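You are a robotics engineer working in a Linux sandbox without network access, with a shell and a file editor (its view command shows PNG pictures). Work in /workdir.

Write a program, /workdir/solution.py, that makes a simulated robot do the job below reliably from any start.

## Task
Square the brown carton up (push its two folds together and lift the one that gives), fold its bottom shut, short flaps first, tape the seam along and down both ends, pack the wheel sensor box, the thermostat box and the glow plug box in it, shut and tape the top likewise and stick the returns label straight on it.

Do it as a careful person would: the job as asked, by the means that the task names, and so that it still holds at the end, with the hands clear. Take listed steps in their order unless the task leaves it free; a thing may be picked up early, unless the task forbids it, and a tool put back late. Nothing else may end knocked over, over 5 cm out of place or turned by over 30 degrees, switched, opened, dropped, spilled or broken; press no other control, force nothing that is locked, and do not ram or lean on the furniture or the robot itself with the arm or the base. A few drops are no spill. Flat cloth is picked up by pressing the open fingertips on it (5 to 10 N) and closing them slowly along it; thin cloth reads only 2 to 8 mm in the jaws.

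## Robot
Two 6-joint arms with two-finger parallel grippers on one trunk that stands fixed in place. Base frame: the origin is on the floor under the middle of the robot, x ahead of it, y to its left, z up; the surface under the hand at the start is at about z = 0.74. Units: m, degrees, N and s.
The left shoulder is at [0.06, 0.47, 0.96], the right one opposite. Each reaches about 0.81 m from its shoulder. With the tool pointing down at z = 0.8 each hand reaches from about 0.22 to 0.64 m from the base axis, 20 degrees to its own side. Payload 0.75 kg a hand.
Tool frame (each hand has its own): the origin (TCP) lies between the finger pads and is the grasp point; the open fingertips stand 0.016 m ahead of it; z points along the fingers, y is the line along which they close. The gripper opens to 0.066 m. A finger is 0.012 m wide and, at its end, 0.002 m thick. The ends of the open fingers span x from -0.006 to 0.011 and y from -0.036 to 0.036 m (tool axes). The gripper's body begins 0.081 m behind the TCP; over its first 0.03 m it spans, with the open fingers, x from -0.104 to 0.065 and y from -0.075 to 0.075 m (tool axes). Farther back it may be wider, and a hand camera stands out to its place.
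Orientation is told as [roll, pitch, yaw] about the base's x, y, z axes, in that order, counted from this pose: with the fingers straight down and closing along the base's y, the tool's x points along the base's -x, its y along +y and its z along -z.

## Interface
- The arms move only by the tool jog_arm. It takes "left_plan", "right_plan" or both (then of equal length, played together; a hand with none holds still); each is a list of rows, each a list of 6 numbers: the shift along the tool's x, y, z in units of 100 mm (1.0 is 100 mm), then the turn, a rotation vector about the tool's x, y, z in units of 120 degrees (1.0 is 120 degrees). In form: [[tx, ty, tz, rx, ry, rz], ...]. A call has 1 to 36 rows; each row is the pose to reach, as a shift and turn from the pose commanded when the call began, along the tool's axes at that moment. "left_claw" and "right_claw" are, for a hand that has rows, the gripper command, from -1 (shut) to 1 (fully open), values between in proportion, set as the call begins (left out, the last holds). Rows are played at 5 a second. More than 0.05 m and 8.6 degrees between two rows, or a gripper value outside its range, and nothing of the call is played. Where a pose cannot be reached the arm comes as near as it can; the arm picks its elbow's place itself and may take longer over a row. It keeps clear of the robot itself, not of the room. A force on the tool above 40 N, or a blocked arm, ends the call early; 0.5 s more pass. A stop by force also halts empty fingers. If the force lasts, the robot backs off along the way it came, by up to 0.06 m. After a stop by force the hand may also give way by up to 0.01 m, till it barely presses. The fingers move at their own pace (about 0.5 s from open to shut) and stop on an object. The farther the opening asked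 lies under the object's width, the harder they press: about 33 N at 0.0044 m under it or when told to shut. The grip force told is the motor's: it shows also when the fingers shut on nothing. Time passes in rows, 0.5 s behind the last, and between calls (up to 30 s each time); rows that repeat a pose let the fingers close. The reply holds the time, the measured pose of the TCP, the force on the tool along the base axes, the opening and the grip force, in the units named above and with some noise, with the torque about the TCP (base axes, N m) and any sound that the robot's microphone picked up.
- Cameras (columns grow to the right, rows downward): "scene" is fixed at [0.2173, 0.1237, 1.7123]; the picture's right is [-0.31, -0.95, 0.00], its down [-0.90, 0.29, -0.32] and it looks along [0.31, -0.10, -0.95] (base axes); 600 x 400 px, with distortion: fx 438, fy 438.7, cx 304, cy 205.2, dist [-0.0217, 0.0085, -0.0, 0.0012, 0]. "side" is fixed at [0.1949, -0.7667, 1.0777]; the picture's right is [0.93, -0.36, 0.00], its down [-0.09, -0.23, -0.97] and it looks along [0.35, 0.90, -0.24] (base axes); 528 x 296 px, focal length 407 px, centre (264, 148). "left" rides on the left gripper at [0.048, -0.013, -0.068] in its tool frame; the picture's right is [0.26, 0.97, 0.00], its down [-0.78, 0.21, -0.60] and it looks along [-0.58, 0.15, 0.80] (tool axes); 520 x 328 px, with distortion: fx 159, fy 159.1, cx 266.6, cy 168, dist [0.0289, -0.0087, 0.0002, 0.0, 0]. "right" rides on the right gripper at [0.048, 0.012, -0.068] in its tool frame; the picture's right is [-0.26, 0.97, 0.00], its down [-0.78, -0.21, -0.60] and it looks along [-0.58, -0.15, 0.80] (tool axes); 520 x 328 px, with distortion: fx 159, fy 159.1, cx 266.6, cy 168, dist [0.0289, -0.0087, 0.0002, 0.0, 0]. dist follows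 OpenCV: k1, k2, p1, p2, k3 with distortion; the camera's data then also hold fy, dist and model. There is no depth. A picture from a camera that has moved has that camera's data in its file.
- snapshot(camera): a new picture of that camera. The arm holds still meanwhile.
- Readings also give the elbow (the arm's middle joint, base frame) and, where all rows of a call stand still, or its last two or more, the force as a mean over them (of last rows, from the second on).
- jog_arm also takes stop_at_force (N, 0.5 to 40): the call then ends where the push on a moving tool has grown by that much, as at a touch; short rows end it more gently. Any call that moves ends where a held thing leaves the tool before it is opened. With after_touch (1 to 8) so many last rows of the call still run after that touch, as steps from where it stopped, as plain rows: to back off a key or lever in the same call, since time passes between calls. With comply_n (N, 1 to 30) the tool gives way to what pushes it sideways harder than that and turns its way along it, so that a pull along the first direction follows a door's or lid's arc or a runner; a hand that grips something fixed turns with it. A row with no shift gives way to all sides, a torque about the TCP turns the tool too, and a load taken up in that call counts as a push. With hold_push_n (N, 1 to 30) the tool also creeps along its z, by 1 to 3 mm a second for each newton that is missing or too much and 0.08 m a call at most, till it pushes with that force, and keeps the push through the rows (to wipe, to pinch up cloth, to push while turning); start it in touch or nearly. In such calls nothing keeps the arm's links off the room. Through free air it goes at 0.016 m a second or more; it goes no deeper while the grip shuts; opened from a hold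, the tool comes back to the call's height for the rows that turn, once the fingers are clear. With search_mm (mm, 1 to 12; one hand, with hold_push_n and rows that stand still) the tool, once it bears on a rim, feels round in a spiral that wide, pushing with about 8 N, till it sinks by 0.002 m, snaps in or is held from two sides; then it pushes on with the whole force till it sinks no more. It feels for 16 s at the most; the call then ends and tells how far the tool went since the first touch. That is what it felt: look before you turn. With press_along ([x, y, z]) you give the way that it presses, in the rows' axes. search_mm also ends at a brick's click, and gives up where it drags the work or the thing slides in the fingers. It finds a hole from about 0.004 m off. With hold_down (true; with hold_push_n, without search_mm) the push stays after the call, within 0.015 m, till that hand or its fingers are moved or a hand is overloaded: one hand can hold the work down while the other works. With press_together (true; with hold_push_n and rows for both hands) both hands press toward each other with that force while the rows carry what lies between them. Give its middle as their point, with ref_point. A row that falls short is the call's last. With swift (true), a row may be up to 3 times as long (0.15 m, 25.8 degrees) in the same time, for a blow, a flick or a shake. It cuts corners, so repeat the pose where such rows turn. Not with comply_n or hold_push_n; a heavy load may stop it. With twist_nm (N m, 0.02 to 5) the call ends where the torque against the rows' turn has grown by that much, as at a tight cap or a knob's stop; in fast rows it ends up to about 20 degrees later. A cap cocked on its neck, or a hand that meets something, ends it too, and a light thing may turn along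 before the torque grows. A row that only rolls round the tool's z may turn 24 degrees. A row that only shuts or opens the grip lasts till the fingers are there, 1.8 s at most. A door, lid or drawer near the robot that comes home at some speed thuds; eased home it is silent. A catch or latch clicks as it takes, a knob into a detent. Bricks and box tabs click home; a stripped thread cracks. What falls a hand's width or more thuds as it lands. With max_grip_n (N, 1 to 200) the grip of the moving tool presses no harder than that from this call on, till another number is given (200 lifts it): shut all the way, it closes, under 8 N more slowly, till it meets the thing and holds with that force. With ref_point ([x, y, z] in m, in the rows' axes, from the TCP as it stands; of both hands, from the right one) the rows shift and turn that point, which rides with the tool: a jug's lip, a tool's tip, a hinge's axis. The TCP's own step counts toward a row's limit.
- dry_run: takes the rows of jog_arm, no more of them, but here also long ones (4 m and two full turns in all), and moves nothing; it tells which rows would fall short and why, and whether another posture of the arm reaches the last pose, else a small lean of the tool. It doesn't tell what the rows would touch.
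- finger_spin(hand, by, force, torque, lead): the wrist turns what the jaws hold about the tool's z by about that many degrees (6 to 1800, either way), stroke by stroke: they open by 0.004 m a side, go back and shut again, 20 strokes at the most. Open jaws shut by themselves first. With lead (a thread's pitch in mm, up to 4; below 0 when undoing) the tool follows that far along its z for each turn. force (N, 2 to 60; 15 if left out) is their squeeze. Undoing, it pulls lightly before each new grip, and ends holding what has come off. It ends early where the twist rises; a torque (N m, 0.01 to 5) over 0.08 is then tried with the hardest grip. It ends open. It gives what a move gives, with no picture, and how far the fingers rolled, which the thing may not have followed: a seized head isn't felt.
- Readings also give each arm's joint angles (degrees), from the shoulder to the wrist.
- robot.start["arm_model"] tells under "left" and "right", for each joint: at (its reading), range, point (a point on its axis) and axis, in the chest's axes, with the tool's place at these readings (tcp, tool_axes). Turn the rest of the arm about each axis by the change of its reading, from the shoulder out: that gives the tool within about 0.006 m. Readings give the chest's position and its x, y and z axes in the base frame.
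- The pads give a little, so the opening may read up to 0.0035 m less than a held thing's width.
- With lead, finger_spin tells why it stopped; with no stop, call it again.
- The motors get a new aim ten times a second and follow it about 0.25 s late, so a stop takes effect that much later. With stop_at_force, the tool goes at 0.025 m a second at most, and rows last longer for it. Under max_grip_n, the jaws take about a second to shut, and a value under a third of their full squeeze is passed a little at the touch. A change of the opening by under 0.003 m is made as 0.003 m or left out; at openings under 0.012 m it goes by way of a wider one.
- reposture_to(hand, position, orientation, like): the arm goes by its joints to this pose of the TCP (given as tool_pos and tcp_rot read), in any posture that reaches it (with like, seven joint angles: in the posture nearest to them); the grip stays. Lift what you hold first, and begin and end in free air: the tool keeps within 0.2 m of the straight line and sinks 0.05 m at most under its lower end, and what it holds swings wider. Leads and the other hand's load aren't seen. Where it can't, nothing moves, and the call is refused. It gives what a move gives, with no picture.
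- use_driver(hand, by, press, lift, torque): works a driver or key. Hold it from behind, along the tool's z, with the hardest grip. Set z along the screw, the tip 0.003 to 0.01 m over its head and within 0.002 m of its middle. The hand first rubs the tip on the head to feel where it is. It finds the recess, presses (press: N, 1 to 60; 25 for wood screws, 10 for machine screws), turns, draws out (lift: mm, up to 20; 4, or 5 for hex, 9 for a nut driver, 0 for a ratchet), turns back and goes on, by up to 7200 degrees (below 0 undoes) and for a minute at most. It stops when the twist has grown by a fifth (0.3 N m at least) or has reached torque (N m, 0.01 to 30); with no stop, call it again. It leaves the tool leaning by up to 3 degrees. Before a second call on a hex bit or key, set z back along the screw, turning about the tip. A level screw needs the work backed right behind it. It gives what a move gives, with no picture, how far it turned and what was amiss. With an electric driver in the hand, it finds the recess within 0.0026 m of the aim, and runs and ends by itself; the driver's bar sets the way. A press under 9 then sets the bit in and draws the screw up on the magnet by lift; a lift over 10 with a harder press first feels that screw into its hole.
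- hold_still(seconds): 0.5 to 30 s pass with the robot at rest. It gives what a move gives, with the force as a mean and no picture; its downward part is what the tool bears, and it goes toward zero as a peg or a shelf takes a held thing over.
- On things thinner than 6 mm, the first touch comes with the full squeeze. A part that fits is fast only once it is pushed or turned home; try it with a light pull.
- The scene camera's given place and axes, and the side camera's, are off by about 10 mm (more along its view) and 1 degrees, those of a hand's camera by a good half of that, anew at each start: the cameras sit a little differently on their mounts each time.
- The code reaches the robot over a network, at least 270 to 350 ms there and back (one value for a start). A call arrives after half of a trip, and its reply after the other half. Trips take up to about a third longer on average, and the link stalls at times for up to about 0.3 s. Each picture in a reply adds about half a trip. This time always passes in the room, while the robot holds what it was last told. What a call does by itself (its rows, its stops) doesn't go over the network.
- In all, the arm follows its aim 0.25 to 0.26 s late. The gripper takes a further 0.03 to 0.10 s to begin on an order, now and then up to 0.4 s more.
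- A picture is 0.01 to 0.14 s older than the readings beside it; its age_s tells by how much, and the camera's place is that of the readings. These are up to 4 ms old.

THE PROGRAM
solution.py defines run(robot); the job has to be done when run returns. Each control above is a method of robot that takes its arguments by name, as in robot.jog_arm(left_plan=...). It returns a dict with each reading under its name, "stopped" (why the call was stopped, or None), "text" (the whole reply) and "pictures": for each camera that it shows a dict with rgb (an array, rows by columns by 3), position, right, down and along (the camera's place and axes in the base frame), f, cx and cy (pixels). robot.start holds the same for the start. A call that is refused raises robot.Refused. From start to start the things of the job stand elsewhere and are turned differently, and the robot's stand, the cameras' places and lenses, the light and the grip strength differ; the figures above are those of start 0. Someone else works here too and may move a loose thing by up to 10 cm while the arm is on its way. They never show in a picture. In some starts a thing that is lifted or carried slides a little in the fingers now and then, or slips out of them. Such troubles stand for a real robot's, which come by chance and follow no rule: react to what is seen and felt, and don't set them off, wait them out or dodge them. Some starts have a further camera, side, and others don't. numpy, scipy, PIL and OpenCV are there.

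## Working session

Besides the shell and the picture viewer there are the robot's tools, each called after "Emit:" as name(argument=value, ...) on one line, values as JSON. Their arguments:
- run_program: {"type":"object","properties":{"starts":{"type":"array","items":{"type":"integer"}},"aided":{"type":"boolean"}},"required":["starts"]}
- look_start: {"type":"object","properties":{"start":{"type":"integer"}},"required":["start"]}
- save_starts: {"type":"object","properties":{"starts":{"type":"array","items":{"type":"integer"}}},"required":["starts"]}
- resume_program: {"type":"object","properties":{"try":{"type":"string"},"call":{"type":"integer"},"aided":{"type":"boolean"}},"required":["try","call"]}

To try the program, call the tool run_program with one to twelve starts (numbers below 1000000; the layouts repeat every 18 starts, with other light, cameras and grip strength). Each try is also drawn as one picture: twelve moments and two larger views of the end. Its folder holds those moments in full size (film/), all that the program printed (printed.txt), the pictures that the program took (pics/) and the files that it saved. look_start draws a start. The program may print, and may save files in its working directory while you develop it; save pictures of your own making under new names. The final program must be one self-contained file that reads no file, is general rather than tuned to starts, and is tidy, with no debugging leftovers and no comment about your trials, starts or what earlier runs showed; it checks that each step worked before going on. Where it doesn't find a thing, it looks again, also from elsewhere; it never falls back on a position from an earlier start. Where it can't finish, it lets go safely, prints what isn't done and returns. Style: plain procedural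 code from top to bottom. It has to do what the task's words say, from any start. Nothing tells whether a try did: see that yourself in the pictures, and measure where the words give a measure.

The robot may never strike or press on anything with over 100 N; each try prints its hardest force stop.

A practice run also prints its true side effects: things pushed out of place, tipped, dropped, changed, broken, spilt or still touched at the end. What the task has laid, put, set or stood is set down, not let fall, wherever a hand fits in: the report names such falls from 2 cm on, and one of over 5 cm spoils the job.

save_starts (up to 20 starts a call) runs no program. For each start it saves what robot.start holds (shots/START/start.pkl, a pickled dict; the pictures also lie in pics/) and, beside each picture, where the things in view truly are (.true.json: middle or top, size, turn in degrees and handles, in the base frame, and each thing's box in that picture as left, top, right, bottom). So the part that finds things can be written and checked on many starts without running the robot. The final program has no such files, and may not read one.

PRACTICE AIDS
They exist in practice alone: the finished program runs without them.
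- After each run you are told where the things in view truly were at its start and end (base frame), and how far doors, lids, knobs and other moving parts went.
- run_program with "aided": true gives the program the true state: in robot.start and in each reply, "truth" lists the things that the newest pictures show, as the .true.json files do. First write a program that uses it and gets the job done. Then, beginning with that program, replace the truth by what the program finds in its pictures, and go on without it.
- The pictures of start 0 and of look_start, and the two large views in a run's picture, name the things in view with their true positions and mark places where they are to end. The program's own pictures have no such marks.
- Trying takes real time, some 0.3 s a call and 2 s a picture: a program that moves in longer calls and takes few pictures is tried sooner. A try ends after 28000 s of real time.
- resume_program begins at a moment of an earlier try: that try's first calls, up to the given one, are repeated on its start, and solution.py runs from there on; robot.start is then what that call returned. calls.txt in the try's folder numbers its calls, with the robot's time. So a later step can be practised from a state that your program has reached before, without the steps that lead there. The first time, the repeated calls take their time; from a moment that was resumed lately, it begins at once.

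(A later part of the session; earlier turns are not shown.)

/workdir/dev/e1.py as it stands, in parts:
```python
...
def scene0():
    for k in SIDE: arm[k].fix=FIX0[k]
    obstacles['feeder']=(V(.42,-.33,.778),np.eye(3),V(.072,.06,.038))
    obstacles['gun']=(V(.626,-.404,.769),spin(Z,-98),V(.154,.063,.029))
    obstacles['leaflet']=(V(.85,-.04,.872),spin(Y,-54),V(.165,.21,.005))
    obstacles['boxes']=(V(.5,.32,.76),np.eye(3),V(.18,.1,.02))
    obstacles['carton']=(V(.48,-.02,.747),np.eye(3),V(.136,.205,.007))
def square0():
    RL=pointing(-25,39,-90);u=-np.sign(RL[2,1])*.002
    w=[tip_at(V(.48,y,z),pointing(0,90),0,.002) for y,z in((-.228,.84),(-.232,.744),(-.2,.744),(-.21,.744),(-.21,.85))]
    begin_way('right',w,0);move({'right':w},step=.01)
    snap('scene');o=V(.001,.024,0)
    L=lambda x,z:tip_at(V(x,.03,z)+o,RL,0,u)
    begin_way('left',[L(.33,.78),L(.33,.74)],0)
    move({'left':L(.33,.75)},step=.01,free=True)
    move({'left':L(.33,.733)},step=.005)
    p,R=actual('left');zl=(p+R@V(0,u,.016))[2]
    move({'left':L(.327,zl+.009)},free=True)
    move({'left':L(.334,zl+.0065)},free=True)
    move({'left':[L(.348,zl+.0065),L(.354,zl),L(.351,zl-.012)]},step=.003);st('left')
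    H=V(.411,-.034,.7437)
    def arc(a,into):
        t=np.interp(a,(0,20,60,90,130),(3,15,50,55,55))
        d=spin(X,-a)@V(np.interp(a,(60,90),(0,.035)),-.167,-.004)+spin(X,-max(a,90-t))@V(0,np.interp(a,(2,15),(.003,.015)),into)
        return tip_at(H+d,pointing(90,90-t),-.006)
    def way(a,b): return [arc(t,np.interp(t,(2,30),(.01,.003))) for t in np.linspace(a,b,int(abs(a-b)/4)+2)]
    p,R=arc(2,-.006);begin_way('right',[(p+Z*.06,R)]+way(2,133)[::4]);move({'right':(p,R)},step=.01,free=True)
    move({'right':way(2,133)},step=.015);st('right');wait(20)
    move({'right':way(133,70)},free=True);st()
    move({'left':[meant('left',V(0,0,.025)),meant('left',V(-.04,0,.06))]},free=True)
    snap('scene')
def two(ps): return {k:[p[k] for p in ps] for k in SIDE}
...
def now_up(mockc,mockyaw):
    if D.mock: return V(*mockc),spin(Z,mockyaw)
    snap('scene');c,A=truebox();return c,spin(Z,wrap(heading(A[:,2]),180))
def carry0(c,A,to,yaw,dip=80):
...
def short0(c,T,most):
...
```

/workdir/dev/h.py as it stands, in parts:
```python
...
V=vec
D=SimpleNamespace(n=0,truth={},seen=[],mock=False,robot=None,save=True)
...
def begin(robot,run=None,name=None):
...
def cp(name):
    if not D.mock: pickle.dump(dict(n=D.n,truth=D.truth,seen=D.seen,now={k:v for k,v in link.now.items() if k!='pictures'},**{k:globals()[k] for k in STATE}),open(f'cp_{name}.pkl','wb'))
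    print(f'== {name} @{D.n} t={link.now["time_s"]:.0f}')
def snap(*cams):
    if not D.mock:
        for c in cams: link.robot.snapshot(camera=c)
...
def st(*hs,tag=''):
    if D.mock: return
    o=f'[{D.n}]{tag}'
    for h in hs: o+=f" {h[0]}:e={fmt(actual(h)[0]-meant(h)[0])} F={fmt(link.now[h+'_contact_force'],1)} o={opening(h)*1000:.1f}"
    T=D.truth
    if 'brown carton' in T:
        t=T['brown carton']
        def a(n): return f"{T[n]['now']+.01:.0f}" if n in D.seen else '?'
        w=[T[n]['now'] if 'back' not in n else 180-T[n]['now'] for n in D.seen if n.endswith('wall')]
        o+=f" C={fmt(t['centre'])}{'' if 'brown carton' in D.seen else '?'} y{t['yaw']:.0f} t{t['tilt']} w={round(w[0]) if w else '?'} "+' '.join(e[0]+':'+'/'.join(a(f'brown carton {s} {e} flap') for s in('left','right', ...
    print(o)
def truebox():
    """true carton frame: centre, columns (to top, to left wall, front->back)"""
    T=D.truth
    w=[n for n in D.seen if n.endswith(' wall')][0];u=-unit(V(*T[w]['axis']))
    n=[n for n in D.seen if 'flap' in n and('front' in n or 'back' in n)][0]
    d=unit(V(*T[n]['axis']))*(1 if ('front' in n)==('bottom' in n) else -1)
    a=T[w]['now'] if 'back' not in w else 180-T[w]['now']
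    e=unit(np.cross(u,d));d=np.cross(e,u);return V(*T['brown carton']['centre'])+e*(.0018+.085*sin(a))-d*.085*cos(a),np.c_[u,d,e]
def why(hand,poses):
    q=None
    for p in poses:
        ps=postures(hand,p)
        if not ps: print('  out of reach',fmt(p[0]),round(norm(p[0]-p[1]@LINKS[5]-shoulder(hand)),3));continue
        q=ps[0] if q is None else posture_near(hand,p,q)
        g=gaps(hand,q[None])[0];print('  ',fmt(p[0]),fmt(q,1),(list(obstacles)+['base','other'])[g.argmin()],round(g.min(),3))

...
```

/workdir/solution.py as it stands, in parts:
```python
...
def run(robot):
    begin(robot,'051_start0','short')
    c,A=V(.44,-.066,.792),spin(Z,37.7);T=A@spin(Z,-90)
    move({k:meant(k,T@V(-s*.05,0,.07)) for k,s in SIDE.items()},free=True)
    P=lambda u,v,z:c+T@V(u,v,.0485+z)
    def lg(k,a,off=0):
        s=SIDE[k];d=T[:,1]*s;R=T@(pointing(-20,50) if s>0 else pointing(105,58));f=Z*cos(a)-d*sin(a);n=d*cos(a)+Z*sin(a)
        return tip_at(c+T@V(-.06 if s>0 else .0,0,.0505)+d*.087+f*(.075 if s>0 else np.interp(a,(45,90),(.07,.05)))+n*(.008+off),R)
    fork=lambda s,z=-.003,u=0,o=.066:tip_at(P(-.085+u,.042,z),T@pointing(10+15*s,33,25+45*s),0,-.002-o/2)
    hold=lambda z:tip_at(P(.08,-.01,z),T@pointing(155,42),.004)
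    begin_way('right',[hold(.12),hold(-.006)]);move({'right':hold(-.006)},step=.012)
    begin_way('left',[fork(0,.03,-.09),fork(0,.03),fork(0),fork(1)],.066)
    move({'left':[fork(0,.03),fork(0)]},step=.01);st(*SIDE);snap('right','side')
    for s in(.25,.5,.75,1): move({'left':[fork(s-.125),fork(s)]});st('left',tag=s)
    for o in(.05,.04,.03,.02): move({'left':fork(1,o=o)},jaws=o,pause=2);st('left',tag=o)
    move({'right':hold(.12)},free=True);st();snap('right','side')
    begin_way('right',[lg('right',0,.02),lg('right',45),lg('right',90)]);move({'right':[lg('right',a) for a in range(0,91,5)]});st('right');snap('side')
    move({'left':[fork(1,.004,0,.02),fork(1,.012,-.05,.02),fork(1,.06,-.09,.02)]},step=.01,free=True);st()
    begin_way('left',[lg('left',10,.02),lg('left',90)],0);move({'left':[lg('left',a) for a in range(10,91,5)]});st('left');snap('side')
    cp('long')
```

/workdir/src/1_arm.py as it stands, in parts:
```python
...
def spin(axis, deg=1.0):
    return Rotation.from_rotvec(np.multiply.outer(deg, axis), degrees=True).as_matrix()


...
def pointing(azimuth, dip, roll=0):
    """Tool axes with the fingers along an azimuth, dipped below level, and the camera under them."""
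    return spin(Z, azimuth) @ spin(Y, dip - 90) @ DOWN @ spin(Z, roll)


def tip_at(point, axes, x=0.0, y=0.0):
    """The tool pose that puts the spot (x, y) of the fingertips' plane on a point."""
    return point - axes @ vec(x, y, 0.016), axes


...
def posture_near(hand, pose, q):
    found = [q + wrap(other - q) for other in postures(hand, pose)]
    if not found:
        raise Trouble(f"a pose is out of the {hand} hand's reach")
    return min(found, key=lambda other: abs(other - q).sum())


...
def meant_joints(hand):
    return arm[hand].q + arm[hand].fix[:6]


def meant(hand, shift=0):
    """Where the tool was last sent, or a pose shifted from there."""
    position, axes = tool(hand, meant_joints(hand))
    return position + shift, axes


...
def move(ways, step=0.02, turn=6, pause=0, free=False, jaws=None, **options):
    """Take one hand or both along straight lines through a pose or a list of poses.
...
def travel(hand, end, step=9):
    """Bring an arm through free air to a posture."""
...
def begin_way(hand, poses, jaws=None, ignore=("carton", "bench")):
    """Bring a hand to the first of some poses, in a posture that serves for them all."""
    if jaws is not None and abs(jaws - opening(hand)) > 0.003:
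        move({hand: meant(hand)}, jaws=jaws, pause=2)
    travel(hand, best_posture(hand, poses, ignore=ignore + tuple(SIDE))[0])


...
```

Emit:
resume_program(try="051_start0", call=231, aided=true)

```text
start 0: the program crashed; ended at 750 s after 21 calls; force stops 1, the hardest at 40 N; side effects: returns carton back top is still touched; returns carton front top is still touched; picture: runs/054_start0/film.png
truly, at the start (base frame, m): brown carton middle [0.48, 0.065, 0.742], turned -90.0 degrees; wheel sensor box middle [0.374, 0.247, 0.758], turned -176.0 degrees; brown carton inside top [0.435, 0.065, 0.828], turned -90.0 degrees; thermostat box middle [0.511, 0.342, 0.76], turned -53.0 degrees; glow plug box middle [0.623, 0.282, 0.754], turned 59.0 degrees; returns label middle [0.405, -0.33, 0.815], turned -90.0 degrees; brown carton back bottom flap middle [0.386, -0.105, 0.752], turned to 0.0 degrees (shut 90.0, open 0.0); brown carton right bottom flap middle [0.39, -0.14, 0.745], turned to -0.0 degrees (shut 90.0, open 0.0); brown carton front bottom flap middle [0.386, 0.065, 0.742], turned to 0.0 degrees (shut 90.0, open 0.0); brown carton back wall middle [0.48, -0.105, 0.752], turned to 178.0 degrees (shut 90.0, open 0.0); brown carton left bottom flap middle [0.39, 0.1, 0.749], turned to 0.0 degrees (shut 90.0, open 0.0); brown carton left wall middle [0.48, 0.1, 0.749], turned to 2.0 degrees (shut 90.0, open 0.0); brown carton back top flap middle [0.574, -0.105, 0.752], turned to 0.0 degrees (shut 90.0, open 0.0); brown carton right top flap middle [0.57, -0.14, 0.745], turned to -0.0 degrees (shut 90.0, open 0.0); brown carton front top flap middle [0.574, 0.065, 0.742], turned to 0.0 degrees (shut 90.0, open 0.0);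 brown carton left top flap middle [0.57, 0.1, 0.749], turned to 0.0 degrees (shut 90.0, open 0.0)
truly, at the end (base frame, m): brown carton middle [0.522, 0.031, 0.792], turned -25.0 degrees; wheel sensor box middle [0.518, -0.105, 0.765], turned -11.0 degrees; brown carton inside top [0.486, -0.048, 0.748], turned -25.0 degrees; glow plug box middle [0.505, -0.012, 0.761], turned -25.0 degrees; returns label middle [0.405, -0.33, 0.815], turned -90.0 degrees; brown carton back top flap middle [0.452, -0.126, 0.886], turned to 2.0 degrees (shut 90.0, open 0.0); brown carton front top flap middle [0.519, 0.024, 0.886], turned to 10.2 degrees (shut 90.0, open 0.0); brown carton left top flap middle [0.415, -0.015, 0.847], turned to 80.1 degrees (shut 90.0, open 0.0); brown carton back wall middle [0.451, -0.127, 0.792], turned to 90.8 degrees (shut 90.0, open 0.0); brown carton left wall middle [0.376, 0.003, 0.792], turned to 89.2 degrees (shut 90.0, open 0.0); brown carton back bottom flap middle [0.469, -0.088, 0.742], turned to 90.1 degrees (shut 90.0, open 0.0); brown carton right top flap middle [0.56, -0.082, 0.852], turned to 72.6 degrees (shut 90.0, open 0.0); brown carton front bottom flap middle [0.504, -0.008, 0.742], turned to 90.1 degrees (shut 90.0, open 0.0); brown carton right bottom flap middle [0.558, -0.081, 0.745], turned to 89.8 degrees (shut 90.0, open 0.0); brown carton right wall middle [0.597, -0.099, 0.792], turned to 89.2 degrees (shut 90.0, open 0.0); label feeder middle [0.431, -0.33, 0.777], turned -90.0 degrees
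truly, parts that move: brown carton back bottom flap turns from 90 (shut) to 0 (open) degrees: 0 at the start, 0 to 90.2 on the way, 90.1 at the end; brown carton right bottom flap turns from 90 (shut) to 0 (open) degrees: -0 at the start, -0 to 89.9 on the way, 89.8 at the end; brown carton front bottom flap turns from 90 (shut) to 0 (open) degrees: 0 at the start, 0 to 90.2 on the way, 90.1 at the end; brown carton back wall turns from 90 (shut) to 0 (open) degrees: 178 at the start, 90.7 to 178 on the way, 90.8 at the end; brown carton left bottom flap turns from 90 (shut) to 0 (open) degrees: 0 at the start, 0 to 89.9 on the way, 89.8 at the end; brown carton left wall turns from 90 (shut) to 0 (open) degrees: 2 at the start, 2 to 89.3 on the way, 89.2 at the end; brown carton back top flap turns from 90 (shut) to 0 (open) degrees: 0 at the start, 0 to 5.2 on the way, 2 at the end; brown carton right top flap turns from 90 (shut) to 0 (open) degrees: -0 at the start, -0 to 72.6 on the way, 72.6 at the end
[237] l:e=(-1,-2,6) F=(-0,0,5) o=65.5 r:e=(9,3,25) F=(0,-3,20) o=0.0 C=(508,-11,792) y-52 t90 w=89 b:90/90/90/90 t:96/70/-1/5
[240]0.25 l:e=(1,-1,7) F=(2,2,-2) o=65.8 C=(508,-11,792) y-52 t90 w=89 b:?/90/90/90 t:94/70/3/5
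[241]0.5 l:e=(3,1,8) F=(-1,5,3) o=65.8 C=(508,-11,792) y-52 t90 w=89 b:?/90/90/90 t:89/70/7/5
[242]0.75 l:e=(8,6,6) F=(-3,11,5) o=66.1 C=(508,-11,792) y-52 t90 w=89 b:?/90/90/90 t:90/70/9/5
[243]1 l:e=(12,11,7) F=(-0,14,7) o=66.1 C=(506,-10,793) y-51 t90 w=89 b:?/90/90/90 t:88/70/9/5
[244]0.05 l:e=(19,12,18) F=(9,6,13) o=52.8 C=(503,-9,792) y-50 t90 w=89 b:?/90/90/90 t:79/71/9/5
[245]0.04 l:e=(22,12,23) F=(11,7,16) o=49.0 C=(502,-9,792) y-50 t90 w=89 b:?/90/90/90 t:79/71/9/5
[246]0.03 l:e=(25,12,30) F=(12,8,19) o=42.6 C=(500,-8,792) y-50 t90 w=89 b:?/90/90/90 t:79/71/9/5
[247]0.02 l:e=(27,12,33) F=(12,7,20) o=42.6 C=(500,-8,792) y-49 t90 w=89 b:?/90/90/90 t:79/71/10/5
[248] C=(490,-17,792) y-49 t90 w=89 b:?/90/90/90 t:79/71/10/1
[252] ['stopped in row 15 (right hand): the force on the tool passed its limit at 40 N (the readings are from after the stop); the commanded pose is now the measured on']
Traceback (most recent call last):
  File "solution.py", line 19, in run
    begin_way('right',[lg('right',0,.02),lg('right',45),lg('right',90)]);move({'right':[lg('right',a) for a in range(0,91,5)]});st('right');snap('side')
                                                                         ~~~~^^^^^^^^^^^^^^^^^^^^^^^^^^^^^^^^^^^^^^^^^^^^^^^^^^
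  File "/workdir/src/1_arm.py", line 244, in move
    follow({hand: path[1:] + path[-1:] * pause for hand, path in paths.items()}, **options)
    ~~~~~~^^^^^^^^^^^^^^^^^^^^^^^^^^^^^^^^^^^^^^^^^^^^^^^^^^^^^^^^^^^^^^^^^^^^^^^^^^^^^^^^^
  File "/workdir/src/1_arm.py", line 221, in follow
    raise Trouble(reply["stopped"] or "a move fell short")
h.Trouble: stopped in row 15 (right hand): the force on the tool passed its limit at 40 N (the readings are from after the stop); the commanded pose is now the measured one
```

```bash
cd /workdir && sed -i "s/P(.08,-.01,z),T@pointing(155,42)/P(.085,0,z),T@pointing(170,36)/; s/st('left',tag=/st(*SIDE,tag=/g" solution.py && python3 dev/mock.py
```

```text
== long @252 t=53
```

Emit:
resume_program(try="051_start0", call=231, aided=true)

```text
start 0: the program ran to its end; ended at 767 s after 27 calls; force stops 0; side effects: returns carton back top is still touched; returns carton front top is still touched; picture: runs/055_start0/film.png
truly, at the start (base frame, m): brown carton middle [0.48, 0.065, 0.742], turned -90.0 degrees; wheel sensor box middle [0.374, 0.247, 0.758], turned -176.0 degrees; brown carton inside top [0.435, 0.065, 0.828], turned -90.0 degrees; thermostat box middle [0.511, 0.342, 0.76], turned -53.0 degrees; glow plug box middle [0.623, 0.282, 0.754], turned 59.0 degrees; returns label middle [0.405, -0.33, 0.815], turned -90.0 degrees; brown carton back bottom flap middle [0.386, -0.105, 0.752], turned to 0.0 degrees (shut 90.0, open 0.0); brown carton right bottom flap middle [0.39, -0.14, 0.745], turned to -0.0 degrees (shut 90.0, open 0.0); brown carton front bottom flap middle [0.386, 0.065, 0.742], turned to 0.0 degrees (shut 90.0, open 0.0); brown carton back wall middle [0.48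, -0.105, 0.752], turned to 178.0 degrees (shut 90.0, open 0.0); brown carton left bottom flap middle [0.39, 0.1, 0.749], turned to 0.0 degrees (shut 90.0, open 0.0); brown carton left wall middle [0.48, 0.1, 0.749], turned to 2.0 degrees (shut 90.0, open 0.0); brown carton back top flap middle [0.574, -0.105, 0.752], turned to 0.0 degrees (shut 90.0, open 0.0); brown carton right top flap middle [0.57, -0.14, 0.745], turned to -0.0 degrees (shut 90.0, open 0.0); brown carton front top flap middle [0.574, 0.065, 0.742], turned to 0.0 degrees (shut 90.0, open 0.0); brown carton left top flap middle [0.57, 0.1, 0.749], turned to 0.0 degrees (shut 90.0, open 0.0)
truly, at the end (base frame, m): brown carton middle [0.497, -0.008, 0.792], turned -45.0 degrees; wheel sensor box middle [0.447, -0.131, 0.765], turned -32.0 degrees; returns label middle [0.405, -0.33, 0.815], turned -90.0 degrees; brown carton back top flap middle [0.405, -0.1, 0.85], turned to 80.9 degrees (shut 90.0, open 0.0); brown carton left top flap middle [0.38, -0.013, 0.84], turned to 89.2 degrees (shut 90.0, open 0.0); brown carton front top flap middle [0.468, -0.037, 0.852], turned to 78.0 degrees (shut 90.0, open 0.0); brown carton back wall middle [0.375, -0.13, 0.792], turned to 90.0 degrees (shut 90.0, open 0.0); brown carton right top flap middle [0.492, -0.124, 0.84], turned to 89.2 degrees (shut 90.0, open 0.0); brown carton left wall middle [0.35, 0.017, 0.792], turned to 90.0 degrees (shut 90.0, open 0.0); brown carton front bottom flap middle [0.467, -0.038, 0.742], turned to 90.0 degrees (shut 90.0, open 0.0); brown carton right wall middle [0.522, -0.155, 0.792], turned to 90.0 degrees (shut 90.0, open 0.0); brown carton right bottom flap middle [0.492, -0.124, 0.745], turned to 89.7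 degrees (shut 90.0, open 0.0); label feeder middle [0.431, -0.33, 0.777], turned -90.0 degrees; red tape gun middle [0.637, -0.405, 0.769], turned -93.0 degrees; carton leaflet middle [0.849, -0.04, 0.873], turned -90.0 degrees
truly, parts that move: brown carton back bottom flap turns from 90 (shut) to 0 (open) degrees: 0 at the start, 0 to 90.2 on the way, 90 at the end; brown carton right bottom flap turns from 90 (shut) to 0 (open) degrees: -0 at the start, -0 to 89.9 on the way, 89.7 at the end; brown carton front bottom flap turns from 90 (shut) to 0 (open) degrees: 0 at the start, 0 to 90.2 on the way, 90 at the end; brown carton back wall turns from 90 (shut) to 0 (open) degrees: 178 at the start, 90 to 178 on the way, 90 at the end; brown carton left bottom flap turns from 90 (shut) to 0 (open) degrees: 0 at the start, 0 to 89.9 on the way, 89.7 at the end; brown carton left wall turns from 90 (shut) to 0 (open) degrees: 2 at the start, 2 to 90 on the way, 90 at the end; brown carton back top flap turns from 90 (shut) to 0 (open) degrees: 0 at the start, 0 to 80.9 on the way, 80.9 at the end; brown carton right top flap turns from 90 (shut) to 0 (open) degrees: -0 at the start, -0 to 100.9 on the way, 89.2 at the end
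[237] l:e=(-2,-1,5) F=(-0,1,6) o=65.5 r:e=(1,1,4) F=(0,0,6) o=0.0 C=(508,-11,792) y-52 t90 w=89 b:90/90/90/90 t:97/100/-1/1
[240]0.25 l:e=(0,-1,6) F=(0,2,-2) o=65.8 r:e=(1,1,4) F=(-0,-0,6) o=0.0 C=(508,-11,792) y-52 t90 w=89 b:?/90/90/90 t:95/100/3/1
[241]0.5 l:e=(3,2,6) F=(-0,5,2) o=65.8 r:e=(1,1,4) F=(0,0,6) o=0.0 C=(508,-11,792) y-52 t90 w=89 b:?/90/90/90 t:92/100/7/1
[242]0.75 l:e=(4,4,6) F=(-1,7,4) o=66.1 r:e=(1,1,4) F=(-0,-0,5) o=0.0 C=(508,-11,792) y-52 t90 w=89 b:?/90/90/90 t:91/100/12/1
[243]1 l:e=(3,3,6) F=(-2,8,5) o=65.8 r:e=(1,1,3) F=(0,-0,5) o=0.0 C=(505,-14,792) y-50 t90 w=89 b:?/90/90/90 t:89/100/15/1
[244]0.05 l:e=(7,2,14) F=(7,-2,8) o=51.6 r:e=(1,1,3) F=(0,-0,6) o=0.0 C=(503,-14,792) y-50 t90 w=89 b:?/90/90/90 t:83/101/18/1
[245]0.04 l:e=(8,2,18) F=(6,0,10) o=41.5 r:e=(1,1,3) F=(0,0,5) o=0.0 C=(502,-14,792) y-49 t90 w=90 b:?/90/90/90 t:84/101/22/1
[246]0.03 l:e=(5,1,12) F=(5,-1,8) o=30.7 r:e=(1,1,3) F=(1,1,5) o=0.0 C=(502,-14,792) y-49 t90 w=90 b:?/90/90/90 t:85/101/32/1
[247]0.02 l:e=(5,1,13) F=(4,1,8) o=21.2 r:e=(1,1,3) F=(0,1,5) o=0.0 C=(502,-13,792) y-49 t90 w=90 b:?/90/90/90 t:86/101/38/1
[248] C=(502,-13,792) y-49 t90 w=90 b:?/90/90/90 t:86/86/38/1
[252] r:e=(5,3,12) F=(3,3,11) o=0.0 C=(504,-11,792) y-47 t90 w=90 b:90/90/90/90 t:89/89/38/76
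[254] C=(498,-8,792) y-45 t90 w=90 b:90/90/90/90 t:89/89/20/81
[257] l:e=(3,-5,12) F=(2,-3,7) o=0.3 C=(498,-8,792) y-45 t90 w=90 b:90/90/90/90 t:89/89/77/81
== long @258 t=766
```

```bash
cd /workdir; python3 - <<'E'
s=open('solution.py').read()
a=s.index("    fork=");b=s.index("    move({'right':hold(.12)},free=True)")
s=s[:a]+"""    fork=lambda a,z=-.006,u=0,o=.066:tip_at(P(-.085+u,.028,z),T@spin(X,a)@pointing(0,38),.004,-.002-o/2)
    hold=lambda z:tip_at(P(.085,0,z),T@pointing(170,36),.004)
    begin_way('right',[hold(.12),hold(-.006)]);move({'right':hold(-.006)},step=.012)
    why('left',[fork(0,.03,-.09),fork(0,.03),fork(0),fork(10),fork(20),fork(50)])
    begin_way('left',[fork(0,.03,-.09),fork(0,.03),fork(0),fork(50)],.066)
    move({'left':[fork(0,.03),fork(0)]},step=.01);st(*SIDE)
    for a in(20,32,42,52): o=.058*cos(a);move({'left':fork(a,o=o)},jaws=o,turn=4);st('left',tag=a)
"""+s[b:]
s=s.replace("[fork(1,.004,0,.02),fork(1,.012,-.05,.02),fork(1,.06,-.09,.02)]","[fork(52,.004,0,o),fork(52,.012,-.05,o),fork(52,.06,-.09,o)]")
open('solution.py','w').write(s)
E
python3 dev/mock.py
```

```text
   (377,119,884) (46,13,128,158,14,-162) carton 0.047
   (432,48,884) (47,25,107,132,5,-135) carton -0.034
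   (432,48,848) (47,30,107,156,10,-159) carton -0.034
   (429,46,853) (51,29,107,208,10,-216) carton -0.036
   (426,44,859) (54,29,107,234,17,-247) carton -0.038
   (414,34,870) (64,34,106,247,42,-277) carton -0.043
NO POSTURE left
   (377,119,884) (46,13,128,158,14,-162) carton 0.047
   (432,48,884) (47,25,107,132,5,-135) carton -0.043
   (432,48,848) (47,30,107,156,10,-159) carton -0.043
   (414,34,870) (64,34,106,67,-42,-97) carton -0.043
   (414,34,870) (64,34,106,67,-42,-97) carton -0.043
TROUBLE a pose is out of the left hand's reach [('run', 15), ('begin_way', 342), ('travel', 330)]
```

```bash
cd /workdir && sed -i "s/pointing(0,38),.004/pointing(0,33),.004/; s/^    why.*//; s/fork(0),fork(50)/fork(0),fork(15),fork(50)/" solution.py && python3 dev/mock.py
```

```text
== long @248 t=47
```

Emit:
resume_program(try="051_start0", call=231, aided=true)

```text
start 0: the program crashed; ended at 731 s after 10 calls; force stops 0; side effects: returns carton right top is still touched; returns carton front top is still touched; picture: runs/056_start0/film.png
truly, at the start (base frame, m): brown carton middle [0.48, 0.065, 0.742], turned -90.0 degrees; wheel sensor box middle [0.374, 0.247, 0.758], turned -176.0 degrees; brown carton inside top [0.435, 0.065, 0.828], turned -90.0 degrees; thermostat box middle [0.511, 0.342, 0.76], turned -53.0 degrees; glow plug box middle [0.623, 0.282, 0.754], turned 59.0 degrees; returns label middle [0.405, -0.33, 0.815], turned -90.0 degrees; brown carton back bottom flap middle [0.386, -0.105, 0.752], turned to 0.0 degrees (shut 90.0, open 0.0); brown carton right bottom flap middle [0.39, -0.14, 0.745], turned to -0.0 degrees (shut 90.0, open 0.0); brown carton front bottom flap middle [0.386, 0.065, 0.742],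 turned to 0.0 degrees (shut 90.0, open 0.0); brown carton back wall middle [0.48, -0.105, 0.752], turned to 178.0 degrees (shut 90.0, open 0.0); brown carton left bottom flap middle [0.39, 0.1, 0.749], turned to 0.0 degrees (shut 90.0, open 0.0); brown carton left wall middle [0.48, 0.1, 0.749], turned to 2.0 degrees (shut 90.0, open 0.0); brown carton back top flap middle [0.574, -0.105, 0.752], turned to 0.0 degrees (shut 90.0, open 0.0); brown carton right top flap middle [0.57, -0.14, 0.745], turned to -0.0 degrees (shut 90.0, open 0.0); brown carton front top flap middle [0.574, 0.065, 0.742], turned to 0.0 degrees (shut 90.0, open 0.0); brown carton left top flap middle [0.57, 0.1, 0.749], turned to 0.0 degrees (shut 90.0, open 0.0)
truly, at the end (base frame, m): brown carton middle [0.496, -0.018, 0.792], turned -46.0 degrees; wheel sensor box middle [0.443, -0.142, 0.765], turned -32.0 degrees; brown carton inside top [0.433, -0.078, 0.748], turned -46.0 degrees; glow plug box middle [0.465, -0.052, 0.761], turned -47.0 degrees; returns label middle [0.405, -0.33, 0.815], turned -90.0 degrees; brown carton right top flap middle [0.489, -0.137, 0.831], turned to 100.3 degrees (shut 90.0, open 0.0); brown carton right wall middle [0.518, -0.167, 0.792], turned to 89.3 degrees (shut 90.0, open 0.0); brown carton left top flap middle [0.379, -0.022, 0.842], turned to 85.6 degrees (shut 90.0, open 0.0); brown carton front top flap middle [0.482, -0.031, 0.882], turned to 26.1 degrees (shut 90.0, open 0.0); brown carton right bottom flap middle [0.488, -0.136, 0.746], turned to 89.8 degrees (shut 90.0, open 0.0); brown carton left wall middle [0.349, 0.008, 0.792], turned to 89.3 degrees (shut 90.0, open 0.0); brown carton back top flap middle [0.373, -0.14, 0.886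], turned to 1.1 degrees (shut 90.0, open 0.0); brown carton back wall middle [0.372, -0.14, 0.792], turned to 90.7 degrees (shut 90.0, open 0.0); brown carton front bottom flap middle [0.465, -0.048, 0.742], turned to 90.1 degrees (shut 90.0, open 0.0); brown carton back bottom flap middle [0.403, -0.11, 0.742], turned to 90.1 degrees (shut 90.0, open 0.0); label feeder middle [0.431, -0.33, 0.777], turned -90.0 degrees
truly, parts that move: brown carton back bottom flap turns from 90 (shut) to 0 (open) degrees: 0 at the start, 0 to 90.2 on the way, 90.1 at the end; brown carton right bottom flap turns from 90 (shut) to 0 (open) degrees: -0 at the start, -0 to 89.9 on the way, 89.8 at the end; brown carton front bottom flap turns from 90 (shut) to 0 (open) degrees: 0 at the start, 0 to 90.2 on the way, 90.1 at the end; brown carton back wall turns from 90 (shut) to 0 (open) degrees: 178 at the start, 90.7 to 178 on the way, 90.7 at the end; brown carton left bottom flap turns from 90 (shut) to 0 (open) degrees: 0 at the start, 0 to 89.9 on the way, 89.8 at the end; brown carton left wall turns from 90 (shut) to 0 (open) degrees: 2 at the start, 2 to 89.3 on the way, 89.3 at the end; brown carton back top flap turns from 90 (shut) to 0 (open) degrees: 0 at the start, 0 to 1.1 on the way, 1.1 at the end; brown carton right top flap turns from 90 (shut) to 0 (open) degrees: -0 at the start, -0 to 100.7 on the way, 100.3 at the end
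[237] l:e=(-1,1,1) F=(-2,3,6) o=65.8 r:e=(1,1,4) F=(0,0,6) o=0.0 C=(508,-11,792) y-52 t90 w=89 b:90/90/90/90 t:101/100/-1/1
[238]20 l:e=(3,2,4) F=(4,-1,2) o=55.1 C=(503,-12,792) y-50 t90 w=89 b:90/90/90/90 t:97/100/5/1
[239]32 l:e=(6,4,3) F=(-1,7,5) o=49.3 C=(500,-14,792) y-49 t90 w=89 b:90/90/90/? t:97/100/12/1
[240]42 l:e=(6,4,7) F=(-2,10,9) o=43.2 C=(497,-16,792) y-47 t90 w=89 b:90/90/90/? t:90/101/18/1
[241] ['stopped in row 3 (left hand): the held thing left the tool; the commanded pose is now the measured one']
Traceback (most recent call last):
  File "solution.py", line 17, in run
    for a in(20,32,42,52): o=.058*cos(a);move({'left':fork(a,o=o)},jaws=o,turn=4);st('left',tag=a)
                                         ~~~~^^^^^^^^^^^^^^^^^^^^^^^^^^^^^^^^^^^^
  File "/workdir/src/1_arm.py", line 244, in move
    follow({hand: path[1:] + path[-1:] * pause for hand, path in paths.items()}, **options)
    ~~~~~~^^^^^^^^^^^^^^^^^^^^^^^^^^^^^^^^^^^^^^^^^^^^^^^^^^^^^^^^^^^^^^^^^^^^^^^^^^^^^^^^^
  File "/workdir/src/1_arm.py", line 221, in follow
    raise Trouble(reply["stopped"] or "a move fell short")
h.Trouble: stopped in row 3 (left hand): the held thing left the tool; the commanded pose is now the measured one
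```

```bash
cd /workdir && cp solution.py dev/e_fork.py; cat > solution.py <<'E'
import sys; sys.path.insert(0,'/workdir/dev')
from e1 import *
def run(robot):
    begin(robot,'051_start0','short')
    c,A=V(.44,-.066,.792),spin(Z,37.7);T=A@spin(Z,-90)
    move({k:meant(k,T@V(-s*.05,0,.07)) for k,s in SIDE.items()},free=True)
    def lg(k,a,off=0):
        s=SIDE[k];d=T[:,1]*s;R=T@(pointing(-25,35) if s>0 else pointing(105,58));f=Z*cos(a)-d*sin(a);n=d*cos(a)+Z*sin(a)
        return tip_at(c+T@V(-.095 if s>0 else 0,0,.0505)+d*.087+f*(.075 if s>0 else np.interp(a,(45,90),(.07,.05)))+n*(.004+off),R)
    begin_way('left',[lg('left',0,.02),lg('left',60)])
    wedge=lambda z,v=.058:tip_at(c+T@V(0,v,.0485+z),T@pointing(90,48),.008)
    why('right',[wedge(.1),wedge(-.02)])
    travel('right',posture_near('right',wedge(.1),meant_joints('right')));move({'right':wedge(.03)},jaws=.066)
    for z in(.02,.01,0,-.006,-.012,-.018): move({'right':wedge(z)},step=.005);st('right',tag=z)
    snap('right','side')
    for a in(20,40,60): move({'left':[lg('left',t) for t in range(a-20,a+1,5)]});st(*SIDE,tag=a)
    move({'right':[wedge(.004),wedge(.01,.02),wedge(.12,-.03)]},jaws=.03,step=.01,free=True);st();snap('left','scene')
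    cp('far')
E
python3 dev/mock.py
```

```text
   (482,-33,958) (48,27,81,-14,31,20) carton 0.016
   (482,-33,838) (48,38,88,-29,15,36) carton -0.081
== far @245 t=29
```

Emit:
resume_program(try="051_start0", call=231, aided=true)

```text
start 0: the program ran to its end; ended at 740 s after 18 calls; force stops 0; side effects: returns carton front top is still touched; picture: runs/057_start0/film.png
truly, at the start (base frame, m): brown carton middle [0.48, 0.065, 0.742], turned -90.0 degrees; wheel sensor box middle [0.374, 0.247, 0.758], turned -176.0 degrees; brown carton inside top [0.435, 0.065, 0.828], turned -90.0 degrees; thermostat box middle [0.511, 0.342, 0.76], turned -53.0 degrees; glow plug box middle [0.623, 0.282, 0.754], turned 59.0 degrees; returns label middle [0.405, -0.33, 0.815], turned -90.0 degrees; brown carton back bottom flap middle [0.386, -0.105, 0.752], turned to 0.0 degrees (shut 90.0, open 0.0); brown carton right bottom flap middle [0.39, -0.14, 0.745], turned to -0.0 degrees (shut 90.0, open 0.0); brown carton front bottom flap middle [0.386, 0.065, 0.742], turned to 0.0 degrees (shut 90.0, open 0.0); brown carton back wall middle [0.48, -0.105, 0.752], turned to 178.0 degrees (shut 90.0, open 0.0); brown carton left bottom flap middle [0.39, 0.1, 0.749], turned to 0.0 degrees (shut 90.0, open 0.0); brown carton left wall middle [0.48, 0.1, 0.749], turned to 2.0 degrees (shut 90.0, open 0.0); brown carton back top flap middle [0.574, -0.105, 0.752], turned to 0.0 degrees (shut 90.0, open 0.0); brown carton right top flap middle [0.57, -0.14, 0.745], turned to -0.0 degrees (shut 90.0, open 0.0); brown carton front top flap middle [0.574, 0.065, 0.742], turned to 0.0 degrees (shut 90.0, open 0.0); brown carton left top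 flap middle [0.57, 0.1, 0.749], turned to 0.0 degrees (shut 90.0, open 0.0)
truly, at the end (base frame, m): brown carton middle [0.48, -0.02, 0.792], turned -42.0 degrees; wheel sensor box middle [0.437, -0.148, 0.765], turned -28.0 degrees; brown carton inside top [0.422, -0.084, 0.748], turned -42.0 degrees; glow plug box middle [0.451, -0.056, 0.761], turned -42.0 degrees; returns label middle [0.405, -0.33, 0.815], turned -90.0 degrees; brown carton left top flap middle [0.364, -0.032, 0.843], turned to 84.4 degrees (shut 90.0, open 0.0); brown carton front top flap middle [0.47, -0.032, 0.883], turned to 21.5 degrees (shut 90.0, open 0.0); brown carton back top flap middle [0.366, -0.15, 0.886], turned to 1.1 degrees (shut 90.0, open 0.0); brown carton left wall middle [0.332, -0.004, 0.792], turned to 89.5 degrees (shut 90.0, open 0.0); brown carton right top flap middle [0.482, -0.138, 0.845], turned to 82.1 degrees (shut 90.0, open 0.0); brown carton front bottom flap middle [0.451, -0.052, 0.742], turned to 90.1 degrees (shut 90.0, open 0.0); brown carton back wall middle [0.365, -0.15, 0.792], turned to 90.5 degrees (shut 90.0, open 0.0); brown carton back bottom flap middle [0.394, -0.118, 0.742], turned to 90.1 degrees (shut 90.0, open 0.0); brown carton right wall middle [0.514, -0.166, 0.792], turned to 89.5 degrees (shut 90.0, open 0.0); brown carton right bottom flap middle [0.481, -0.138, 0.746], turned to 89.8 degrees (shut 90.0, open 0.0); label feeder middle [0.431, -0.33, 0.777], turned -90.0 degrees
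truly, parts that move: brown carton back bottom flap turns from 90 (shut) to 0 (open) degrees: 0 at the start, 0 to 90.2 on the way, 90.1 at the end; brown carton right bottom flap turns from 90 (shut) to 0 (open) degrees: -0 at the start, -0 to 89.9 on the way, 89.8 at the end; brown carton front bottom flap turns from 90 (shut) to 0 (open) degrees: 0 at the start, 0 to 90.2 on the way, 90.1 at the end; brown carton back wall turns from 90 (shut) to 0 (open) degrees: 178 at the start, 90.5 to 178 on the way, 90.5 at the end; brown carton left bottom flap turns from 90 (shut) to 0 (open) degrees: 0 at the start, 0 to 89.9 on the way, 89.8 at the end; brown carton left wall turns from 90 (shut) to 0 (open) degrees: 2 at the start, 2 to 89.5 on the way, 89.5 at the end; brown carton back top flap turns from 90 (shut) to 0 (open) degrees: 0 at the start, 0 to 1.1 on the way, 1.1 at the end; brown carton right top flap turns from 90 (shut) to 0 (open) degrees: -0 at the start, -0 to 86.1 on the way, 82.1 at the end
   (482,-33,958) (48,27,81,-14,31,20) carton 0.016
   (482,-33,838) (48,38,88,-29,15,36) carton -0.081
[236]0.02 r:e=(-1,1,2) F=(-0,1,3) o=65.8 C=(508,-11,792) y-52 t90 w=89 b:90/90/90/90 t:69/70/-1/1
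[237]0.01 r:e=(0,1,6) F=(-2,-2,8) o=64.1 C=(509,-10,792) y-52 t90 w=89 b:90/90/90/90 t:73/72/-1/1
[238]0 r:e=(1,2,13) F=(-1,-2,11) o=62.1 C=(509,-9,792) y-52 t90 w=89 b:90/90/90/90 t:75/74/-1/1
[239]-0.006 r:e=(2,2,17) F=(-2,-3,13) o=60.6 C=(510,-9,792) y-52 t90 w=89 b:90/90/90/90 t:76/76/-1/1
[240]-0.012 r:e=(2,3,18) F=(-4,-4,14) o=58.6 C=(510,-8,792) y-52 t90 w=89 b:90/90/90/90 t:80/79/-1/1
[241]-0.018 r:e=(2,3,18) F=(-2,-2,12) o=56.5 C=(510,-8,792) y-52 t90 w=89 b:90/90/90/90 t:84/83/-1/1
[244]20 l:e=(10,5,4) F=(9,1,0) o=0.0 r:e=(2,2,17) F=(-0,-1,13) o=56.3 C=(510,-8,792) y-52 t90 w=89 b:90/90/90/90 t:84/84/12/1
[245]40 l:e=(18,8,10) F=(6,6,9) o=0.0 r:e=(2,2,17) F=(-1,-1,10) o=56.3 C=(510,-8,792) y-52 t90 w=89 b:90/90/90/90 t:85/84/24/1
[246]60 l:e=(25,10,19) F=(7,10,14) o=0.0 r:e=(1,2,13) F=(0,-2,9) o=55.7 C=(510,-9,792) y-52 t90 w=89 b:90/90/90/90 t:87/86/36/1
[247] C=(480,-20,792) y-42 t90 w=90 b:90/?/90/90 t:84/82/22/1
== far @249 t=739
```

```bash
cd /workdir; cat >> dev/e1.py <<'E'
def roll0():
    def pin(c,A,deep=.012,dip=20): return {k:(c+A@V(-.1315+deep,s*.121,0),A@pointing(0,dip)) for k,s in SIDE.items()}
    c,A=(V(.48,.09,.83),np.eye(3)) if D.mock else truebox();obstacles['carton']=(c,A,V(.137,.125,.09))
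    def at(t,up=.01): return V(np.interp(t,(15,90),(c[0],.405)),np.interp(t,(0,60),(c[1],0)),.74+.0875*cos(t)+.1355*sin(t)+up),spin(Y,t)
    W=[pin(c,A,-.03),pin(c,A)]+[pin(*at(t)) for t in range(0,91,15)]
    for k in SIDE: begin_way(k,two(W)[k],.04)
    move(two(W[:2]),step=.01);move(two(W[1:2]),jaws=0,pause=6,max_grip_n=15)
    move(two(W[2:]),step=.015);move(two([pin(*at(90,-.001))]),step=.005);move(two([pin(*at(90,-.001))]),jaws=.03,pause=3)
    move(two([pin(*at(90,0),-.03,-20)]),step=.01,free=True)
E
cat > solution.py <<'E'
import sys; sys.path.insert(0,'/workdir/dev')
from e1 import *
def run(robot):
    begin(robot);scene0()
    for k in SIDE: arm[k].fix=np.zeros(12)
    square0();st();roll0()
    c,A=carry0(*now_up((.405,0,.876),0),(.44,-.066),38);T=A@spin(Z,-90)
    short0(c,T,160)
E
python3 dev/mock.py
```

```text
MOCK [6] feeder right -0.005
MOCK [6] trunk left -0.001
MOCK [6] trunk left -0.005
MOCK [6] trunk left -0.001
MOCK [6] bench left -0.018
MOCK [6] feeder right -0.008
MOCK [6] feeder right -0.005
MOCK [6] trunk left -0.001
MOCK [6] trunk left -0.001
MOCK [6] trunk left -0.002
NO POSTURE left
   (405,121,1042) (48,22,63,-7,88,48) carton 0.015
   (405,121,996) (48,22,72,-8,79,49) carton -0.031
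   (405,121,1010) (48,22,70,-8,82,49) carton -0.017
   (366,29,1010) (59,43,35,-10,104,95) carton -0.017
   (366,29,996) (59,41,40,-10,100,95) carton -0.032
  out of reach (366,29,1048) 0.61
  out of reach (366,29,1048) 0.61
TROUBLE a pose is out of the left hand's reach [('run', 7), ('carry0', 120), ('begin_way', 342), ('travel', 330)]
```

```bash
cd /workdir && sed -i 's/c,A=carry0(\*now_up((.405,0,.876),0),(.44,-.066),38)/c,A=now_up((.405,0,.876),0);obstacles["carton"]=(c,A,V(.09,.125,.137))/' solution.py && python3 dev/mock.py | grep -v "MOCK \[6"
```

```text
(no output)
```

Emit:
run_program(starts=[1,4], aided=true)

```text
start 1: the program crashed; ended at 73 s after 19 calls; force stops 0; side effects: none; picture: runs/058_start1/film.png
truly, at the start (base frame, m): wheel sensor box middle [0.369, 0.326, 0.758], turned -115.0 degrees; brown carton inside top [0.435, 0.065, 0.828], turned -90.0 degrees; thermostat box middle [0.508, 0.246, 0.76], turned 143.0 degrees; glow plug box middle [0.58, 0.343, 0.754], turned -174.0 degrees; returns label middle [0.405, -0.33, 0.815], turned -90.0 degrees; brown carton back bottom flap middle [0.386, -0.105, 0.752], turned to 0.0 degrees (shut 90.0, open 0.0); brown carton front bottom flap middle [0.386, 0.065, 0.742], turned to 0.0 degrees (shut 90.0, open 0.0); brown carton back wall middle [0.48, -0.105, 0.752], turned to 178.0 degrees (shut 90.0, open 0.0); brown carton left bottom flap middle [0.39, 0.1, 0.749], turned to 0.0 degrees (shut 90.0, open 0.0); brown carton left wall middle [0.48, 0.1, 0.749], turned to 2.0 degrees (shut 90.0, open 0.0); label feeder middle [0.431, -0.33, 0.777], turned -90.0 degrees; brown carton back top flap middle [0.574, -0.105, 0.752], turned to 0.0 degrees (shut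 90.0, open 0.0); brown carton right top flap middle [0.57, -0.14, 0.745], turned to -0.0 degrees (shut 90.0, open 0.0); brown carton left top flap middle [0.57, 0.1, 0.749], turned to 0.0 degrees (shut 90.0, open 0.0); brown carton front top flap middle [0.574, 0.065, 0.742], turned to 0.0 degrees (shut 90.0, open 0.0)
truly, at the end (base frame, m): brown carton middle [0.493, 0.088, 0.742], turned -88.0 degrees; wheel sensor box middle [0.369, 0.326, 0.758], turned -115.0 degrees; brown carton inside top [0.449, 0.086, 0.829], turned -88.0 degrees; thermostat box middle [0.501, 0.288, 0.76], turned 163.0 degrees; glow plug box middle [0.58, 0.343, 0.754], turned -174.0 degrees; returns label middle [0.405, -0.33, 0.815], turned -90.0 degrees; brown carton right bottom flap middle [0.407, -0.03, 0.828], turned to 1.5 degrees (shut 90.0, open 0.0); brown carton front bottom flap middle [0.4, 0.085, 0.742], turned to -0.0 degrees (shut 90.0, open 0.0); brown carton right wall middle [0.497, -0.029, 0.829], turned to 93.4 degrees (shut 90.0, open 0.0); brown carton back bottom flap middle [0.399, 0.095, 0.915], turned to 0.0 degrees (shut 90.0, open 0.0); brown carton left bottom flap middle [0.4, 0.212, 0.828], turned to -0.2 degrees (shut 90.0, open 0.0); brown carton right top flap middle [0.587, -0.026, 0.828], turned to -0.0 degrees (shut 90.0, open 0.0); brown carton back wall middle [0.493, 0.098, 0.915], turned to 86.6 degrees (shut 90.0, open 0.0); brown carton left wall middle [0.49, 0.215, 0.828], turned to 93.4 degrees (shut 90.0, open 0.0); label feeder middle [0.431, -0.33, 0.777], turned -90.0 degrees; brown carton back top flap middle [0.587, 0.101, 0.915], turned to 0.0 degrees (shut 90.0, open 0.0)
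truly, parts that move: brown carton back bottom flap turns from 90 (shut) to 0 (open) degrees: 0 at the start, 0 to 0 on the way, 0 at the end; brown carton front bottom flap turns from 90 (shut) to 0 (open) degrees: 0 at the start, 0 to 0.1 on the way, -0 at the end; brown carton back wall turns from 90 (shut) to 0 (open) degrees: 178 at the start, 45 to 178 on the way, 86.6 at the end; brown carton left bottom flap turns from 90 (shut) to 0 (open) degrees: 0 at the start, -0.2 to 0.3 on the way, -0.2 at the end; brown carton left wall turns from 90 (shut) to 0 (open) degrees: 2 at the start, 2 to 135 on the way, 93.4 at the end; brown carton back top flap turns from 90 (shut) to 0 (open) degrees: 0 at the start, 0 to 0 on the way, 0 at the end; brown carton right top flap turns from 90 (shut) to 0 (open) degrees: -0 at the start, -0 to -0 on the way, -0 at the end; brown carton left top flap turns from 90 (shut) to 0 (open) degrees: 0 at the start, 0 to 0 on the way, 0 at the end
[12] l:e=(4,-7,15) F=(-5,12,19) o=0.0
[15] r:e=(2,-1,1) F=(-7,-10,4) o=0.0
[17]
[19]
Traceback (most recent call last):
  File "solution.py", line 6, in run
    square0();st();roll0()
                   ~~~~~^^
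  File "/workdir/dev/e1.py", line 147, in roll0
    c,A=(V(.48,.09,.83),np.eye(3)) if D.mock else truebox();obstacles['carton']=(c,A,V(.137,.125,.09))
                                                  ~~~~~~~^^
  File "/workdir/dev/h.py", line 66, in truebox
    e=unit(np.cross(u,d));d=np.cross(e,u);return V(*T['brown carton']['centre'])+e*(.0018+.085*sin(a))-d*.085*cos(a),np.c_[u,d,e]
                                                    ~^^^^^^^^^^^^^^^^
KeyError: 'brown carton'

start 4: the program crashed; ended at 74 s after 19 calls; force stops 0; side effects: returns carton front bottom is still touched; picture: runs/058_start4/film.png
truly, at the start (base frame, m): wheel sensor box middle [0.359, 0.312, 0.758], turned -43.0 degrees; brown carton inside top [0.435, 0.065, 0.828], turned -90.0 degrees; thermostat box middle [0.645, 0.322, 0.76], turned -175.0 degrees; glow plug box middle [0.538, 0.305, 0.754], turned 118.0 degrees; returns label middle [0.405, -0.33, 0.815], turned -90.0 degrees; brown carton back bottom flap middle [0.386, -0.105, 0.752], turned to 0.0 degrees (shut 90.0, open 0.0); brown carton right bottom flap middle [0.39, -0.14, 0.745], turned to -0.0 degrees (shut 90.0, open 0.0); brown carton front bottom flap middle [0.386, 0.065, 0.742], turned to 0.0 degrees (shut 90.0, open 0.0); brown carton left bottom flap middle [0.39, 0.1, 0.749], turned to 0.0 degrees (shut 90.0, open 0.0); brown carton back wall middle [0.48, -0.105, 0.752], turned to 178.0 degrees (shut 90.0, open 0.0); brown carton left wall middle [0.48, 0.1, 0.749], turned to 2.0 degrees (shut 90.0, open 0.0); brown carton back top flap middle [0.574, -0.105, 0.752], turned to 0.0 degrees (shut 90.0, open 0.0); label feeder middle [0.431, -0.33, 0.777], turned -90.0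 degrees; brown carton front top flap middle [0.574, 0.065, 0.742], turned to 0.0 degrees (shut 90.0, open 0.0); brown carton left top flap middle [0.57, 0.1, 0.749], turned to 0.0 degrees (shut 90.0, open 0.0)
truly, at the end (base frame, m): brown carton middle [0.445, 0.091, 0.769], turned -90.0 degrees; wheel sensor box middle [0.359, 0.312, 0.758], turned -43.0 degrees; brown carton inside top [0.414, 0.085, 0.861], turned -90.0 degrees; thermostat box middle [0.645, 0.322, 0.76], turned -175.0 degrees; glow plug box middle [0.538, 0.305, 0.754], turned 118.0 degrees; returns label middle [0.405, -0.33, 0.815], turned -90.0 degrees; brown carton front bottom flap middle [0.352, 0.09, 0.783], turned to -0.0 degrees (shut 90.0, open 0.0); brown carton right wall middle [0.458, -0.04, 0.847], turned to 86.9 degrees (shut 90.0, open 0.0); brown carton right bottom flap middle [0.369, -0.04, 0.86], turned to 1.5 degrees (shut 90.0, open 0.0); brown carton right top flap middle [0.547, -0.04, 0.833], turned to 0.0 degrees (shut 90.0, open 0.0); brown carton back bottom flap middle [0.378, 0.071, 0.953], turned to 0.4 degrees (shut 90.0, open 0.0); brown carton left bottom flap middle [0.37, 0.202, 0.875], turned to 0.4 degrees (shut 90.0, open 0.0); brown carton back wall middle [0.471, 0.071, 0.94], turned to 93.1 degrees (shut 90.0, open 0.0); brown carton left wall middle [0.458, 0.203, 0.862], turned to 86.9 degrees (shut 90.0, open 0.0); brown carton back top flap middle [0.564, 0.072, 0.925], turned to 0.0 degrees (shut 90.0, open 0.0); brown carton front top flap middle [0.538, 0.092, 0.755], turned to 0.3 degrees (shut 90.0, open 0.0)
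truly, parts that move: brown carton back bottom flap turns from 90 (shut) to 0 (open) degrees: 0 at the start, 0 to 0.4 on the way, 0.4 at the end; brown carton right bottom flap turns from 90 (shut) to 0 (open) degrees: -0 at the start, -0 to 1.7 on the way, 1.5 at the end; brown carton front bottom flap turns from 90 (shut) to 0 (open) degrees: 0 at the start, 0 to 0 on the way, -0 at the end; brown carton left bottom flap turns from 90 (shut) to 0 (open) degrees: 0 at the start, 0 to 0.4 on the way, 0.4 at the end; brown carton back wall turns from 90 (shut) to 0 (open) degrees: 178 at the start, 45.4 to 178 on the way, 93.1 at the end; brown carton left wall turns from 90 (shut) to 0 (open) degrees: 2 at the start, 2 to 134.6 on the way, 86.9 at the end; brown carton back top flap turns from 90 (shut) to 0 (open) degrees: 0 at the start, 0 to 0 on the way, 0 at the end; brown carton front top flap turns from 90 (shut) to 0 (open) degrees: 0 at the start, 0 to 0.3 on the way, 0.3 at the end
[12] l:e=(4,-7,14) F=(-5,10,18) o=0.0
[15] r:e=(-0,-1,1) F=(-7,-8,4) o=0.0
[17]
[19]
Traceback (most recent call last):
  File "solution.py", line 6, in run
    square0();st();roll0()
                   ~~~~~^^
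  File "/workdir/dev/e1.py", line 147, in roll0
    c,A=(V(.48,.09,.83),np.eye(3)) if D.mock else truebox();obstacles['carton']=(c,A,V(.137,.125,.09))
                                                  ~~~~~~~^^
  File "/workdir/dev/h.py", line 66, in truebox
    e=unit(np.cross(u,d));d=np.cross(e,u);return V(*T['brown carton']['centre'])+e*(.0018+.085*sin(a))-d*.085*cos(a),np.c_[u,d,e]
                                                    ~^^^^^^^^^^^^^^^^
KeyError: 'brown carton'
```

```bash
cd /workdir && python3 - <<'E'
s=open('dev/h.py').read()
s=s.replace("return V(*T['brown carton']['centre'])+e*(.0018+.085*sin(a))-d*.085*cos(a),np.c_[u,d,e]","n,k=('brown carton',1) if 'brown carton' in D.seen else('brown carton back wall',-1)\n    return V(*T[n]['centre'])+k*(e*(.0018+.085*sin(a))-d*.085*cos(a)),np.c_[u,d,e]")
s=s.replace("""    if 'brown carton' in T:
        t=T['brown carton']""","""    if 'brown carton back wall' in T:
        t=T.get('brown carton',dict(centre=[0],yaw=0,tilt=0))""")
open('dev/h.py','w').write(s)
s=open('dev/e1.py').read()
s=s.replace("move({'left':[meant('left',V(0,0,.025)),meant('left',V(-.04,0,.06))]},free=True)","move({'left':[meant('left',V(0,0,.018)),meant('left',V(-.03,0,.02)),meant('left',V(-.04,0,.06))]},free=True)")
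open('dev/e1.py','w').write(s)
E
```

```text
(no output)
```

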